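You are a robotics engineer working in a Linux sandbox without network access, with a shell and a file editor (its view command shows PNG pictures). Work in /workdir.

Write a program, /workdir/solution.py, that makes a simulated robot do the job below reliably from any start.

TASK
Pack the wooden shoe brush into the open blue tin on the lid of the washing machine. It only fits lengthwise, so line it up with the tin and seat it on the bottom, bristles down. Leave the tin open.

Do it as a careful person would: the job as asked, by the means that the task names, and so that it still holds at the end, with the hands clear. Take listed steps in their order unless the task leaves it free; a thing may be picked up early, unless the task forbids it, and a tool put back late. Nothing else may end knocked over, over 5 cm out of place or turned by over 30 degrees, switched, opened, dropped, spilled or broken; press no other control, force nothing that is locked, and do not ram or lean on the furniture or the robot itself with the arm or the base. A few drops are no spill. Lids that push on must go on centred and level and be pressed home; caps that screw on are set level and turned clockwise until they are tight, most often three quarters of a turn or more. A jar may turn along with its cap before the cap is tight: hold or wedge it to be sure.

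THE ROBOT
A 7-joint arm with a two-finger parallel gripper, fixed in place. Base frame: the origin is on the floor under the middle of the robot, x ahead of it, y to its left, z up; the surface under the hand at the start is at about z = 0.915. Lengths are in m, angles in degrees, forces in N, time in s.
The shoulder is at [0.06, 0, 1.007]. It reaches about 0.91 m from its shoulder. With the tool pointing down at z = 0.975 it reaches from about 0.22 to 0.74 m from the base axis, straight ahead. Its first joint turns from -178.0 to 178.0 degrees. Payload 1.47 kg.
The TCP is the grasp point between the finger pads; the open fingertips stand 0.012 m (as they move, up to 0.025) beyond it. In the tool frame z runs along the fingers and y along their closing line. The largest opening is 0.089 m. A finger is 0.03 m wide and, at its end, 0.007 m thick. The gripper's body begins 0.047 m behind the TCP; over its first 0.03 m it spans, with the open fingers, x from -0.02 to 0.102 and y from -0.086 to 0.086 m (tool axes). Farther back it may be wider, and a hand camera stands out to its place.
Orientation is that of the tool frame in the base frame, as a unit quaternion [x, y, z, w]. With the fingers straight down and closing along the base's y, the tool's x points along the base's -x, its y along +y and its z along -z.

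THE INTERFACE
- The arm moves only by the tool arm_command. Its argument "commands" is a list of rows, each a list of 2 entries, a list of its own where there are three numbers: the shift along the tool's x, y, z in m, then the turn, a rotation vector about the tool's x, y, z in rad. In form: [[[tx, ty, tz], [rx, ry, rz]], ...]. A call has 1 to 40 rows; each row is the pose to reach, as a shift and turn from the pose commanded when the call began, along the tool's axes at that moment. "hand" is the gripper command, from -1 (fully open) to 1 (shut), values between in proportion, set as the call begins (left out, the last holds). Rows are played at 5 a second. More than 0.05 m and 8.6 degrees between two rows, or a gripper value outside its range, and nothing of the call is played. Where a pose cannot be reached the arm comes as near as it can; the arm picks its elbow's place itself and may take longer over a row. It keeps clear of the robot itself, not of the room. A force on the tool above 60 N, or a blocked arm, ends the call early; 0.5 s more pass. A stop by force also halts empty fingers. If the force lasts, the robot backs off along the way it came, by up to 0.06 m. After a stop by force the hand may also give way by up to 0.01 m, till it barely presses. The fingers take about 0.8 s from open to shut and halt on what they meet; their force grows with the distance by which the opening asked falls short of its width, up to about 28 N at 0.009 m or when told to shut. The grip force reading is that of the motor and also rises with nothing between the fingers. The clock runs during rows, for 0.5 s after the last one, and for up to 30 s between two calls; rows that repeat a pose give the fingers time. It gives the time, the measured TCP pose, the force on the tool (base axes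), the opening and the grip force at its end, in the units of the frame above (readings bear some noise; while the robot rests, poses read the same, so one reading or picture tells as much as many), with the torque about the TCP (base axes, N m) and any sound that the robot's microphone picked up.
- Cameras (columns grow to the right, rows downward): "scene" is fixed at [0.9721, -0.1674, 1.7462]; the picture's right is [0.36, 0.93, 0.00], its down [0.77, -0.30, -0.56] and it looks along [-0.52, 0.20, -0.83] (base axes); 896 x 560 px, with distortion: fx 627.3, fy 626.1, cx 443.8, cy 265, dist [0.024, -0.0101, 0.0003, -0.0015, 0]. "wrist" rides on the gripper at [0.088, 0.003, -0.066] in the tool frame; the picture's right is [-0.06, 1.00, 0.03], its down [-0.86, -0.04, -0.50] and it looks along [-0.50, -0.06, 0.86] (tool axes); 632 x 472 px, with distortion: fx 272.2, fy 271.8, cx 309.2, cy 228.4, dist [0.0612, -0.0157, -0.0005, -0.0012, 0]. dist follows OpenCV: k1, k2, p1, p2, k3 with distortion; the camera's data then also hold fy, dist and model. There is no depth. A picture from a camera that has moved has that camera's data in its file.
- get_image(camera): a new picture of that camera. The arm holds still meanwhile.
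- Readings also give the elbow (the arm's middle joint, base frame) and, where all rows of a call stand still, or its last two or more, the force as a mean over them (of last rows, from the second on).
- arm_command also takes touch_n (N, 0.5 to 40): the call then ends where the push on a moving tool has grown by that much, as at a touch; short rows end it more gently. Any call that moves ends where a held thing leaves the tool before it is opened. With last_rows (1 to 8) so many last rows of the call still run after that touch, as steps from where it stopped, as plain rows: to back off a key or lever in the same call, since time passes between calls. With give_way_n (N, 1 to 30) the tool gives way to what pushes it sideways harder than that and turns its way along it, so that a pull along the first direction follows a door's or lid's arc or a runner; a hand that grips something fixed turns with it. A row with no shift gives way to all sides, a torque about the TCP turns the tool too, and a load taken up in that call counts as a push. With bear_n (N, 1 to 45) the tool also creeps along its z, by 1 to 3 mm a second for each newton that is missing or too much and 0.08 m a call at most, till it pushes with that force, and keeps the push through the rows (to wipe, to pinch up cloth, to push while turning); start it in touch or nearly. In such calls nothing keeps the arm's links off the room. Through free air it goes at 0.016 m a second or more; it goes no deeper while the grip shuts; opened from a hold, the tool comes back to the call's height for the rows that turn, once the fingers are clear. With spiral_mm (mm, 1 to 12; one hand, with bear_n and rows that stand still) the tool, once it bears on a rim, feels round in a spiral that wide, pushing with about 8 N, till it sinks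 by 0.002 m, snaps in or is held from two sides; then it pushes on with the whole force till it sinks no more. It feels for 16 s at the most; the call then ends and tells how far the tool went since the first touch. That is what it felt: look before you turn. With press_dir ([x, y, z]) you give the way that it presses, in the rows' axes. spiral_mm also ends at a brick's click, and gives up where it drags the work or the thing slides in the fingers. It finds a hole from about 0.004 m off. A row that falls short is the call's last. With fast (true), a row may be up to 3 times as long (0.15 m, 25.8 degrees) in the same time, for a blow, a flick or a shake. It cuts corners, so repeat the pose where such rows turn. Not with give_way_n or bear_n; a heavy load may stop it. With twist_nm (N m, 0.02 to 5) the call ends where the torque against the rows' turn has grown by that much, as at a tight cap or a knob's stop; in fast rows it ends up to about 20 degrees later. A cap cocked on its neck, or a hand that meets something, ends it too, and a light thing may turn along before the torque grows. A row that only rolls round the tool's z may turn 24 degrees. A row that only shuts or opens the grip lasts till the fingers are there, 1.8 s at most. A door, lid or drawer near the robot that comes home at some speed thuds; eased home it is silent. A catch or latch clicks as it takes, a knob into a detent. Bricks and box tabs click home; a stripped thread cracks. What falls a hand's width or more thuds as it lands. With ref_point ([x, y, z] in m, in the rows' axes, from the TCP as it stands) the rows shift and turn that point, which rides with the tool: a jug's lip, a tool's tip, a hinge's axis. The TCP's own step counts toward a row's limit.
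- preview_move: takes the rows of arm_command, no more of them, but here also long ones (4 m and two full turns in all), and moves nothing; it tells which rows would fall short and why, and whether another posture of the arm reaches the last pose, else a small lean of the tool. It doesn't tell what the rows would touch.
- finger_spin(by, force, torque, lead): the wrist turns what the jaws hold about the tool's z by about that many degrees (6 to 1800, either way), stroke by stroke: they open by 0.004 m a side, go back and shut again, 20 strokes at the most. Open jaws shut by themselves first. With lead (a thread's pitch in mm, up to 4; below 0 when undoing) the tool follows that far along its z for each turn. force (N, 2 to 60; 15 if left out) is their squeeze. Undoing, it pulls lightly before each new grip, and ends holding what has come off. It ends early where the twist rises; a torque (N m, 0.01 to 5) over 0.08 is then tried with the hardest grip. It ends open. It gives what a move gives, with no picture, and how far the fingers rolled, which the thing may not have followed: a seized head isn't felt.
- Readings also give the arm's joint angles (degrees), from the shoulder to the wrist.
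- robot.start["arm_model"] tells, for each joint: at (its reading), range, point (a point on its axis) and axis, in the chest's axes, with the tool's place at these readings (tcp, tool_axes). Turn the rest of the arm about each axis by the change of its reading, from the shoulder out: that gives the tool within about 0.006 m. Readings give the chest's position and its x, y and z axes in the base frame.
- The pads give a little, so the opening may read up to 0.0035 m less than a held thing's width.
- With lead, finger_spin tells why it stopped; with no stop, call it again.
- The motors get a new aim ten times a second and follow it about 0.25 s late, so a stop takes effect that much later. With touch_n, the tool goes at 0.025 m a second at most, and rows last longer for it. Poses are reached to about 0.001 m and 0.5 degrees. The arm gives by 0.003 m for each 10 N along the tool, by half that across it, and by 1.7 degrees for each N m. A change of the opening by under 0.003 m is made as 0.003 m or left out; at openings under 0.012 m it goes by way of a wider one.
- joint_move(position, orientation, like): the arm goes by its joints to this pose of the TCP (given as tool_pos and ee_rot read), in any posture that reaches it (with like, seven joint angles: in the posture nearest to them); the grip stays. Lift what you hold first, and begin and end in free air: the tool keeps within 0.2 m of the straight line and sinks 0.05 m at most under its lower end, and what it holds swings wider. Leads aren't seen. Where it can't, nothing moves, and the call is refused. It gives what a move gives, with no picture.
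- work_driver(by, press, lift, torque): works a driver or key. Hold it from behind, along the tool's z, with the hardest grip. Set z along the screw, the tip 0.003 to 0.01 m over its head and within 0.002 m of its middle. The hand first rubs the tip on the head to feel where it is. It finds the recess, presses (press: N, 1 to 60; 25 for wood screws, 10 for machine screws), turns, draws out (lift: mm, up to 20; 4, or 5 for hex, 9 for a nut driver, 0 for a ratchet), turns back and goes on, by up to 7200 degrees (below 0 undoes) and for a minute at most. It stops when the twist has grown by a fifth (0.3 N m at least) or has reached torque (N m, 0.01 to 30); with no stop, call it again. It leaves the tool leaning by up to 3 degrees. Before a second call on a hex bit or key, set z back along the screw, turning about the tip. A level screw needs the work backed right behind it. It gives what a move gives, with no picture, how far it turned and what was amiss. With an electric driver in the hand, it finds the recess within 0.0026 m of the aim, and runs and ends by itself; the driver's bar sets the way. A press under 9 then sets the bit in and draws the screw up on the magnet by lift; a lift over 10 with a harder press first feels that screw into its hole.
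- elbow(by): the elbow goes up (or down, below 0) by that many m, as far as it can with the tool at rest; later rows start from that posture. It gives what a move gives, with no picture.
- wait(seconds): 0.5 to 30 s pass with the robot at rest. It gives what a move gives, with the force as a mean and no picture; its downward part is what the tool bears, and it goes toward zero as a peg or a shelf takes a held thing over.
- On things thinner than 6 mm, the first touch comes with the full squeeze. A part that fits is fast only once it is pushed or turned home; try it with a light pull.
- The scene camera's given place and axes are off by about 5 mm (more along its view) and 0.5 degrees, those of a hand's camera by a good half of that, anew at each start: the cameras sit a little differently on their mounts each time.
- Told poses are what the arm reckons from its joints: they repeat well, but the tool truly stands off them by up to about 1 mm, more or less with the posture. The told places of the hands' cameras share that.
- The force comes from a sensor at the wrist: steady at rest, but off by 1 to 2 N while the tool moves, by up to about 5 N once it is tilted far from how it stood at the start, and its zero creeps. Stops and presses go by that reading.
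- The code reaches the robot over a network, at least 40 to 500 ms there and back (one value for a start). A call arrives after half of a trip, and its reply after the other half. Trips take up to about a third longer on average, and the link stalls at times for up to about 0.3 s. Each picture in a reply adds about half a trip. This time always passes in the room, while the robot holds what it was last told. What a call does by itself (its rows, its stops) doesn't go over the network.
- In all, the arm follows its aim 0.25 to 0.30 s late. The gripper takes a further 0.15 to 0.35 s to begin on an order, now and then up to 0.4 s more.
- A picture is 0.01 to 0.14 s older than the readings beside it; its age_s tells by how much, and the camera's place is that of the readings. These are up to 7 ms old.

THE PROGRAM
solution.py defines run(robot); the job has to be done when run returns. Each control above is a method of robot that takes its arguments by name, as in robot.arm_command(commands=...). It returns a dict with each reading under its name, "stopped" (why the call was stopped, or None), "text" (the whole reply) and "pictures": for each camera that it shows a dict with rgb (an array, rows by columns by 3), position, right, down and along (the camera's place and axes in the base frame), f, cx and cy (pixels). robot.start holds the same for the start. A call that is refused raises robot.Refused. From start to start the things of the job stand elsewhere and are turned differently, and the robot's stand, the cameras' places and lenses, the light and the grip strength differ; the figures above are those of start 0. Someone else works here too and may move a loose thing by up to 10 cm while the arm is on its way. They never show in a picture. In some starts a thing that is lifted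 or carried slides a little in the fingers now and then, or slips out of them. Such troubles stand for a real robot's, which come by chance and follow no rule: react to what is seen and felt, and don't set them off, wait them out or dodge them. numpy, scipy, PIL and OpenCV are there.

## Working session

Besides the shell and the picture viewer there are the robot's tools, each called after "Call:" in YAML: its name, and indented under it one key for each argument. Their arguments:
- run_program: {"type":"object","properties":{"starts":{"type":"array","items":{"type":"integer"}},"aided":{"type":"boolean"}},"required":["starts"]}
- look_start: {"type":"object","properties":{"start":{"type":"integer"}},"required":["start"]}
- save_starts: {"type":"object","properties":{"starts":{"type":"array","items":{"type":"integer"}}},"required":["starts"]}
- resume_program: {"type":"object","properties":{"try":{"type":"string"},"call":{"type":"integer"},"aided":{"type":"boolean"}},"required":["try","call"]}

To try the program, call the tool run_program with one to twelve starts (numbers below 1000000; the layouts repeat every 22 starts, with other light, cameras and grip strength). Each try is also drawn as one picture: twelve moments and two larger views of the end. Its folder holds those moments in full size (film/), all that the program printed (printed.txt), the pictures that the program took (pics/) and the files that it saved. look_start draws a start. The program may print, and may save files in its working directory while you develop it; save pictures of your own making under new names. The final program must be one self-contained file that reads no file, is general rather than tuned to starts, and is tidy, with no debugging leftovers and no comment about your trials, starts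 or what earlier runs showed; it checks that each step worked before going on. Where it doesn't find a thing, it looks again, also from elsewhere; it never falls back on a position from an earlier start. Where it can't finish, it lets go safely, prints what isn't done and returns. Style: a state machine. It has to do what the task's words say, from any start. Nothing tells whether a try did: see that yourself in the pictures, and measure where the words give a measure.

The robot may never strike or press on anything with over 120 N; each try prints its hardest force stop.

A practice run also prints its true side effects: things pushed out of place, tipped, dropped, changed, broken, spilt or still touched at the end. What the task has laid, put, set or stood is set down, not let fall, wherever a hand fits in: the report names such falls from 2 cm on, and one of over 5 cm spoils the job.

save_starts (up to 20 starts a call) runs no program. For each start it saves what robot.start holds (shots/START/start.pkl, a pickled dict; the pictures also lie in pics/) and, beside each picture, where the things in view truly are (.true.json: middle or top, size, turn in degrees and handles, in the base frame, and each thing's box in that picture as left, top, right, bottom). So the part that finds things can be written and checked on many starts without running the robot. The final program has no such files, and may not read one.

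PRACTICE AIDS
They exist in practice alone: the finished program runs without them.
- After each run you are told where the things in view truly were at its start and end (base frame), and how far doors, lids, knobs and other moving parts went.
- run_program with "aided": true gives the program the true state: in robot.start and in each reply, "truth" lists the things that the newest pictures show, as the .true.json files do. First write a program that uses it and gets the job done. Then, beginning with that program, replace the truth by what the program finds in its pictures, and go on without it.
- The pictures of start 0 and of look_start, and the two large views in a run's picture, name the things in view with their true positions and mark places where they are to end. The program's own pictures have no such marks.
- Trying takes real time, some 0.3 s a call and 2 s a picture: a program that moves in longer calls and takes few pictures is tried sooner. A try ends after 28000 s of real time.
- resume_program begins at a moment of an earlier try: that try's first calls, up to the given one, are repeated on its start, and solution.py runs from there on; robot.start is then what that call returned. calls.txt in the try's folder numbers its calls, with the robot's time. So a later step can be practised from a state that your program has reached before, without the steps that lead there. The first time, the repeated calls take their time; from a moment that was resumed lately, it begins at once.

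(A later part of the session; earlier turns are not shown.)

Call:
run_program:
  starts: [5014,5015,5016,5017,5018,5019,5020,5021,5022,5023]

```text
start 5014: the program ran to its end; ended at 95 s after 57 calls; force stops 0; side effects: none; picture: runs/031_start5014/film.png
truly, at the start (base frame, m): shoe brush middle [0.733, 0.005, 0.945], turned 131.0 degrees; laces tin top [0.53, -0.078, 0.927], turned 59.0 degrees; laces tin lid middle [0.477, -0.046, 1.032], turned to 110.0 degrees (shut 0.0, open 110.0); laces tin middle [0.53, -0.078, 0.955], turned 59.0 degrees
truly, at the end (base frame, m): shoe brush middle [0.529, -0.076, 0.949], turned -121.0 degrees; laces tin top [0.53, -0.078, 0.927], turned 59.0 degrees; laces tin lid middle [0.477, -0.046, 1.032], turned to 110.0 degrees (shut 0.0, open 110.0); laces tin middle [0.53, -0.078, 0.955], turned 59.0 degrees; washer lid middle [0.722, -0.12, 0.92], turned to -0.0 degrees (shut 0.0, open 100.0); open polish tin middle [0.812, -0.163, 0.933], turned -4.0 degrees
truly, parts that move: laces tin lid turns from 0 (shut) to 110 (open) degrees: 110 at the start, 110 to 110 on the way, 110 at the end; washer lid turns from 0 (shut) to 100 (open) degrees: -0 at the start, -0 to -0 on the way, -0 at the end; lint bin lid turns from 0 (shut) to 88 (open) degrees: -0 at the start, -0 to -0 on the way, -0 at the end
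Done: the brush lies in the open tin, bristles down.

start 5015: the program ran to its end; ended at 126 s after 66 calls; force stops 0; side effects: none; picture: runs/031_start5015/film.png
truly, at the start (base frame, m): shoe brush middle [0.77, 0.112, 0.949], turned -45.0 degrees; laces tin top [0.517, 0.112, 0.931], turned 64.0 degrees; laces tin lid middle [0.461, 0.14, 1.035], turned to 110.0 degrees (shut 0.0, open 110.0); laces tin middle [0.517, 0.112, 0.959], turned 64.0 degrees
truly, at the end (base frame, m): shoe brush middle [0.513, 0.113, 0.953], turned 63.0 degrees; laces tin top [0.517, 0.112, 0.931], turned 64.0 degrees; laces tin lid middle [0.461, 0.14, 1.035], turned to 110.0 degrees (shut 0.0, open 110.0); laces tin middle [0.517, 0.112, 0.959], turned 64.0 degrees; washer lid middle [0.704, -0.081, 0.923], turned to -0.0 degrees (shut 0.0, open 100.0)
truly, parts that move: laces tin lid turns from 0 (shut) to 110 (open) degrees: 110 at the start, 110 to 110 on the way, 110 at the end; washer lid turns from 0 (shut) to 100 (open) degrees: -0 at the start, -0 to -0 on the way, -0 at the end
Done: the brush lies in the open tin, bristles down.

start 5016: the program ran to its end; ended at 59 s after 32 calls; force stops 0; side effects: none; picture: runs/031_start5016/film.png
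truly, at the start (base frame, m): shoe brush middle [0.786, -0.002, 0.949], turned 153.0 degrees; laces tin top [0.466, -0.114, 0.931], turned 138.0 degrees; laces tin lid middle [0.425, -0.16, 1.036], turned to 110.0 degrees (shut 0.0, open 110.0); laces tin middle [0.466, -0.114, 0.959], turned 138.0 degrees; lint bin lid middle [0.179, -0.455, 1.195], turned to -0.0 degrees (shut 0.0, open 88.0); washer lid middle [0.669, -0.061, 0.924], turned to -0.0 degrees (shut 0.0, open 100.0)
truly, at the end (base frame, m): shoe brush middle [0.465, -0.116, 0.953], turned 138.0 degrees; laces tin top [0.468, -0.112, 0.931], turned 138.0 degrees; laces tin lid middle [0.426, -0.158, 1.036], turned to 110.0 degrees (shut 0.0, open 110.0); laces tin middle [0.468, -0.112, 0.959], turned 138.0 degrees; washer lid middle [0.669, -0.061, 0.924], turned to -0.0 degrees (shut 0.0, open 100.0); open polish tin middle [0.757, -0.26, 0.936], turned -1.0 degrees; lint bin lid middle [0.179, -0.455, 1.195], turned to -0.0 degrees (shut 0.0, open 88.0)
truly, parts that move: laces tin lid turns from 0 (shut) to 110 (open) degrees: 110 at the start, 110 to 110 on the way, 110 at the end; lint bin lid turns from 0 (shut) to 88 (open) degrees: -0 at the start, -0 to -0 on the way, -0 at the end; washer lid turns from 0 (shut) to 100 (open) degrees: -0 at the start, -0 to -0 on the way, -0 at the end; washer cycle dial turns from 0 (shut) to 275 (open) degrees: 0 at the start, 0 to 0 on the way, 0 at the end; washer load size knob turns from 0 (shut) to 120 (open) degrees: 60 at the start, 60 to 60 on the way, 60 at the end; washer start button slides from 0 (shut) to 4 (open) mm: -0 at the start, -0 to -0 on the way, -0 at the end
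Done: the brush lies in the open tin, bristles down.

start 5017: the program ran to its end; ended at 66 s after 37 calls; force stops 0; side effects: none; picture: runs/031_start5017/film.png
truly, at the start (base frame, m): shoe brush middle [0.856, 0.119, 0.956], turned -144.0 degrees; laces tin top [0.547, 0.142, 0.938], turned 137.0 degrees; laces tin lid middle [0.505, 0.096, 1.042], turned to 110.0 degrees (shut 0.0, open 110.0); laces tin middle [0.547, 0.142, 0.966], turned 137.0 degrees
truly, at the end (base frame, m): shoe brush middle [0.544, 0.139, 0.96], turned 138.0 degrees; laces tin top [0.548, 0.144, 0.938], turned 138.0 degrees; laces tin lid middle [0.506, 0.098, 1.042], turned to 110.0 degrees (shut 0.0, open 110.0); laces tin middle [0.548, 0.144, 0.966], turned 138.0 degrees; washer lid middle [0.666, -0.035, 0.93], turned to -0.0 degrees (shut 0.0, open 100.0); open polish tin middle [0.759, -0.005, 0.943], turned 0.0 degrees
truly, parts that move: laces tin lid turns from 0 (shut) to 110 (open) degrees: 110 at the start, 110 to 110 on the way, 110 at the end; washer lid turns from 0 (shut) to 100 (open) degrees: -0 at the start, -0 to -0 on the way, -0 at the end; washer load size knob turns from 0 (shut) to 120 (open) degrees: 60 at the start, 60 to 60 on the way, 60 at the end; washer temperature knob turns from 0 (shut) to 120 (open) degrees: 0 at the start, 0 to 0 on the way, 0 at the end; dryer timer dial turns from 0 (shut) to 280 (open) degrees: -0 at the start, -0 to -0 on the way, -0 at the end; washer cycle dial turns from 0 (shut) to 275 (open) degrees: 0 at the start, 0 to 0 on the way, 0 at the end
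Done: the brush lies in the open tin, bristles down.

start 5018: the program ran to its end; ended at 51 s after 31 calls; force stops 0; side effects: none; picture: runs/031_start5018/film.png
truly, at the start (base frame, m): shoe brush middle [0.791, 0.026, 0.944], turned -8.0 degrees; laces tin top [0.63, -0.105, 0.926], turned 176.0 degrees; laces tin lid middle [0.626, -0.167, 1.031], turned to 110.0 degrees (shut 0.0, open 110.0); laces tin middle [0.63, -0.105, 0.954], turned 176.0 degrees; washer lid middle [0.706, -0.129, 0.919], turned to -0.0 degrees (shut 0.0, open 100.0)
truly, at the end (base frame, m): shoe brush middle [0.63, -0.11, 0.948], turned -3.0 degrees; laces tin top [0.63, -0.105, 0.926], turned 176.0 degrees; laces tin lid middle [0.626, -0.167, 1.031], turned to 110.0 degrees (shut 0.0, open 110.0); laces tin middle [0.63, -0.105, 0.954], turned 176.0 degrees; washer lid middle [0.706, -0.129, 0.919], turned to -0.0 degrees (shut 0.0, open 100.0); open polish tin middle [0.798, -0.14, 0.931], turned -5.0 degrees
truly, parts that move: laces tin lid turns from 0 (shut) to 110 (open) degrees: 110 at the start, 110 to 110 on the way, 110 at the end; washer lid turns from 0 (shut) to 100 (open) degrees: -0 at the start, -0 to -0 on the way, -0 at the end
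Done: the brush lies in the open tin, bristles down.

start 5019: the program ran to its end; ended at 60 s after 34 calls; force stops 0; side effects: none; picture: runs/031_start5019/film.png
truly, at the start (base frame, m): shoe brush middle [0.789, 0.117, 0.947], turned 46.0 degrees; laces tin top [0.542, -0.025, 0.929], turned -41.0 degrees; laces tin lid middle [0.582, 0.022, 1.034], turned to 110.0 degrees (shut 0.0, open 110.0)
truly, at the end (base frame, m): shoe brush middle [0.543, -0.022, 0.951], turned -39.0 degrees; laces tin top [0.542, -0.025, 0.929], turned -41.0 degrees; laces tin lid middle [0.582, 0.022, 1.034], turned to 110.0 degrees (shut 0.0, open 110.0); laces tin middle [0.542, -0.025, 0.957], turned -41.0 degrees; washer lid middle [0.72, -0.072, 0.922], turned to -0.0 degrees (shut 0.0, open 100.0); open polish tin middle [0.813, -0.107, 0.934], turned -1.0 degrees
truly, parts that move: laces tin lid turns from 0 (shut) to 110 (open) degrees: 110 at the start, 110 to 110 on the way, 110 at the end; washer lid turns from 0 (shut) to 100 (open) degrees: -0 at the start, -0 to -0 on the way, -0 at the end; washer temperature knob turns from 0 (shut) to 120 (open) degrees: 0 at the start, 0 to 0 on the way, 0 at the end; dryer timer dial turns from 0 (shut) to 280 (open) degrees: -0 at the start, -0 to -0 on the way, -0 at the end
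Done: the brush lies in the open tin, bristles down.

start 5020: the program ran to its end; ended at 60 s after 33 calls; force stops 0; side effects: none; picture: runs/031_start5020/film.png
truly, at the start (base frame, m): shoe brush middle [0.686, 0.12, 0.939], turned -127.0 degrees; laces tin top [0.532, 0.029, 0.921], turned 138.0 degrees; laces tin lid middle [0.491, -0.017, 1.026], turned to 110.0 degrees (shut 0.0, open 110.0); laces tin middle [0.532, 0.029, 0.949], turned 138.0 degrees
truly, at the end (base frame, m): shoe brush middle [0.531, 0.026, 0.943], turned 137.0 degrees; laces tin top [0.532, 0.029, 0.921], turned 138.0 degrees; laces tin lid middle [0.491, -0.017, 1.026], turned to 110.0 degrees (shut 0.0, open 110.0); laces tin middle [0.532, 0.029, 0.949], turned 138.0 degrees; washer lid middle [0.665, -0.002, 0.913], turned to -0.0 degrees (shut 0.0, open 100.0); open polish tin middle [0.762, -0.048, 0.926], turned 5.0 degrees
truly, parts that move: laces tin lid turns from 0 (shut) to 110 (open) degrees: 110 at the start, 110 to 110 on the way, 110 at the end; washer lid turns from 0 (shut) to 100 (open) degrees: -0 at the start, -0 to -0 on the way, -0 at the end
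Done: the brush lies in the open tin, bristles down.

start 5021: the program ran to its end; ended at 71 s after 42 calls; force stops 0; side effects: none; picture: runs/031_start5021/film.png
truly, at the start (base frame, m): shoe brush middle [0.786, 0.175, 0.946], turned 28.0 degrees; laces tin top [0.582, -0.086, 0.928], turned 77.0 degrees; laces tin lid middle [0.521, -0.072, 1.033], turned to 110.0 degrees (shut 0.0, open 110.0); laces tin middle [0.582, -0.086, 0.956], turned 77.0 degrees
truly, at the end (base frame, m): shoe brush middle [0.579, -0.085, 0.95], turned 75.0 degrees; laces tin top [0.582, -0.086, 0.928], turned 77.0 degrees; laces tin lid middle [0.521, -0.072, 1.033], turned to 110.0 degrees (shut 0.0, open 110.0); laces tin middle [0.582, -0.086, 0.956], turned 77.0 degrees; washer lid middle [0.703, -0.025, 0.921], turned to -0.0 degrees (shut 0.0, open 100.0); open polish tin middle [0.798, -0.076, 0.934], turned 2.0 degrees
truly, parts that move: laces tin lid turns from 0 (shut) to 110 (open) degrees: 110 at the start, 110 to 110 on the way, 110 at the end; washer lid turns from 0 (shut) to 100 (open) degrees: -0 at the start, -0 to -0 on the way, -0 at the end; washer temperature knob turns from 0 (shut) to 120 (open) degrees: 0 at the start, 0 to 0 on the way, 0 at the end; washer load size knob turns from 0 (shut) to 120 (open) degrees: 60 at the start, 60 to 60 on the way, 60 at the end; washer cycle dial turns from 0 (shut) to 275 (open) degrees: 0 at the start, 0 to 0 on the way, 0 at the end; washer start button slides from 0 (shut) to 4 (open) mm: -0 at the start, -0 to -0 on the way, -0 at the end
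Done: the brush lies in the open tin, bristles down.

start 5022: the program ran to its end; ended at 58 s after 38 calls; force stops 0; side effects: none; picture: runs/031_start5022/film.png
truly, at the start (base frame, m): shoe brush middle [0.723, 0.155, 0.954], turned -152.0 degrees; laces tin top [0.528, 0.054, 0.936], turned 92.0 degrees; laces tin lid middle [0.466, 0.052, 1.041], turned to 110.0 degrees (shut 0.0, open 110.0); laces tin middle [0.528, 0.054, 0.964], turned 92.0 degrees
truly, at the end (base frame, m): shoe brush middle [0.526, 0.053, 0.958], turned -90.0 degrees; laces tin top [0.53, 0.053, 0.936], turned 92.0 degrees; laces tin lid middle [0.468, 0.052, 1.041], turned to 110.0 degrees (shut 0.0, open 110.0); laces tin middle [0.53, 0.053, 0.964], turned 92.0 degrees; washer lid middle [0.65, -0.043, 0.929], turned to -0.0 degrees (shut 0.0, open 100.0); open polish tin middle [0.742, -0.017, 0.941], turned 1.0 degrees
truly, parts that move: laces tin lid turns from 0 (shut) to 110 (open) degrees: 110 at the start, 110 to 110 on the way, 110 at the end; washer lid turns from 0 (shut) to 100 (open) degrees: -0 at the start, -0 to -0 on the way, -0 at the end
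Done: the brush lies in the open tin, bristles down.

start 5023: the program ran to its end; ended at 56 s after 32 calls; force stops 0; side effects: none; picture: runs/031_start5023/film.png
truly, at the start (base frame, m): shoe brush middle [0.681, 0.145, 0.951], turned -131.0 degrees; laces tin top [0.506, -0.144, 0.933], turned 124.0 degrees; laces tin lid middle [0.455, -0.179, 1.038], turned to 110.0 degrees (shut 0.0, open 110.0); laces tin middle [0.506, -0.144, 0.961], turned 124.0 degrees
truly, at the end (base frame, m): shoe brush middle [0.503, -0.146, 0.955], turned 124.0 degrees; laces tin top [0.506, -0.144, 0.933], turned 124.0 degrees; laces tin lid middle [0.455, -0.179, 1.038], turned to 110.0 degrees (shut 0.0, open 110.0); laces tin middle [0.506, -0.144, 0.961], turned 124.0 degrees; washer lid middle [0.702, -0.016, 0.926], turned to -0.0 degrees (shut 0.0, open 100.0)
truly, parts that move: laces tin lid turns from 0 (shut) to 110 (open) degrees: 110 at the start, 110 to 110 on the way, 110 at the end; washer lid turns from 0 (shut) to 100 (open) degrees: -0 at the start, -0 to -0 on the way, -0 at the end
Done: the brush lies in the open tin, bristles down.
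```

```bash
cd /workdir; for d in runs/030_* runs/031_*; do echo "$d $(wc -l < $d/calls.txt) calls, $(ls $d/pics/*.png | wc -l) pics"; done; ls runs/030_start5004/pics | head -70
cat > /tmp/sheet.py <<'EOF'
import sys, glob, os
from PIL import Image, ImageDraw
def sheet(d, out, cols=8, w=200):
    calls = {int(l.split()[0]): l.split() for l in open(d + '/calls.txt')}
    fs = sorted(glob.glob(d + '/pics/*_wrist.png'))
    h = int(w * 472 / 632)
    rows = (len(fs) + cols - 1) // cols
    S = Image.new('RGB', (cols * w, rows * h))
    for i, f in enumerate(fs):
        im = Image.open(f).convert('RGB').resize((w, h))
        ImageDraw.Draw(im).text((2, 2), os.path.basename(f)[:3], fill=(255, 0, 0))
        S.paste(im, ((i % cols) * w, (i // cols) * h))
    return S
ims = [sheet(d, None) for d in sys.argv[2:]]
H = sum(i.height + 14 for i in ims)
S = Image.new('RGB', (ims[0].width, H), 'white')
y = 0
for d, i in zip(sys.argv[2:], ims):
    ImageDraw.Draw(S).text((2, y + 1), d, fill=(0, 0, 0))
    S.paste(i, (0, y + 14)); y += i.height + 14
S.save(sys.argv[1]); print(S.size)
EOF
```

```text
runs/030_start5002 31 calls, 14 pics
runs/030_start5003 38 calls, 16 pics
runs/030_start5004 50 calls, 20 pics
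runs/030_start5005 210 calls, 67 pics
runs/030_start5006 38 calls, 16 pics
runs/030_start5007 50 calls, 19 pics
runs/030_start5008 73 calls, 27 pics
runs/030_start5009 49 calls, 19 pics
runs/030_start5010 32 calls, 14 pics
runs/030_start5011 41 calls, 17 pics
runs/030_start5012 59 calls, 24 pics
runs/030_start5013 65 calls, 25 pics
runs/031_start5014 57 calls, 22 pics
runs/031_start5015 66 calls, 25 pics
runs/031_start5016 32 calls, 14 pics
runs/031_start5017 37 calls, 16 pics
runs/031_start5018 31 calls, 14 pics
runs/031_start5019 34 calls, 14 pics
runs/031_start5020 33 calls, 14 pics
runs/031_start5021 42 calls, 17 pics
runs/031_start5022 38 calls, 16 pics
runs/031_start5023 32 calls, 14 pics
000_scene.json
000_scene.png
000_wrist.json
000_wrist.png
002_scene.json
002_scene.png
003_wrist.json
003_wrist.png
007_wrist.json
007_wrist.png
010_wrist.json
010_wrist.png
012_wrist.json
012_wrist.png
016_wrist.json
016_wrist.png
019_wrist.json
019_wrist.png
023_wrist.json
023_wrist.png
031_wrist.json
031_wrist.png
033_wrist.json
033_wrist.png
036_wrist.json
036_wrist.png
039_wrist.json
039_wrist.png
042_wrist.json
042_wrist.png
046_wrist.json
046_wrist.png
050_wrist.json
050_wrist.png
055_wrist.json
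055_wrist.png
059_wrist.json
059_wrist.png
064_wrist.json
064_wrist.png
```

```bash
cd /workdir; python3 /tmp/sheet.py /tmp/sA.png runs/030_start5005; python3 /tmp/sheet.py /tmp/sB.png runs/030_start5004 runs/030_start5008 runs/030_start5012; python3 /tmp/sheet.py /tmp/sC.png runs/030_start5013 runs/031_start5014 runs/031_start5015;  python3 /tmp/sheet.py /tmp/sD.png runs/030_start5007 runs/030_start5009 runs/030_start5011 runs/031_start5021; python3 /tmp/sheet.py /tmp/sE.png runs/030_start5003 runs/030_start5006 runs/031_start5017 runs/031_start5022
```

```text
(1600, 1355)
(1600, 1532)
(1600, 1383)
(1600, 1546)
(1600, 1248)
```

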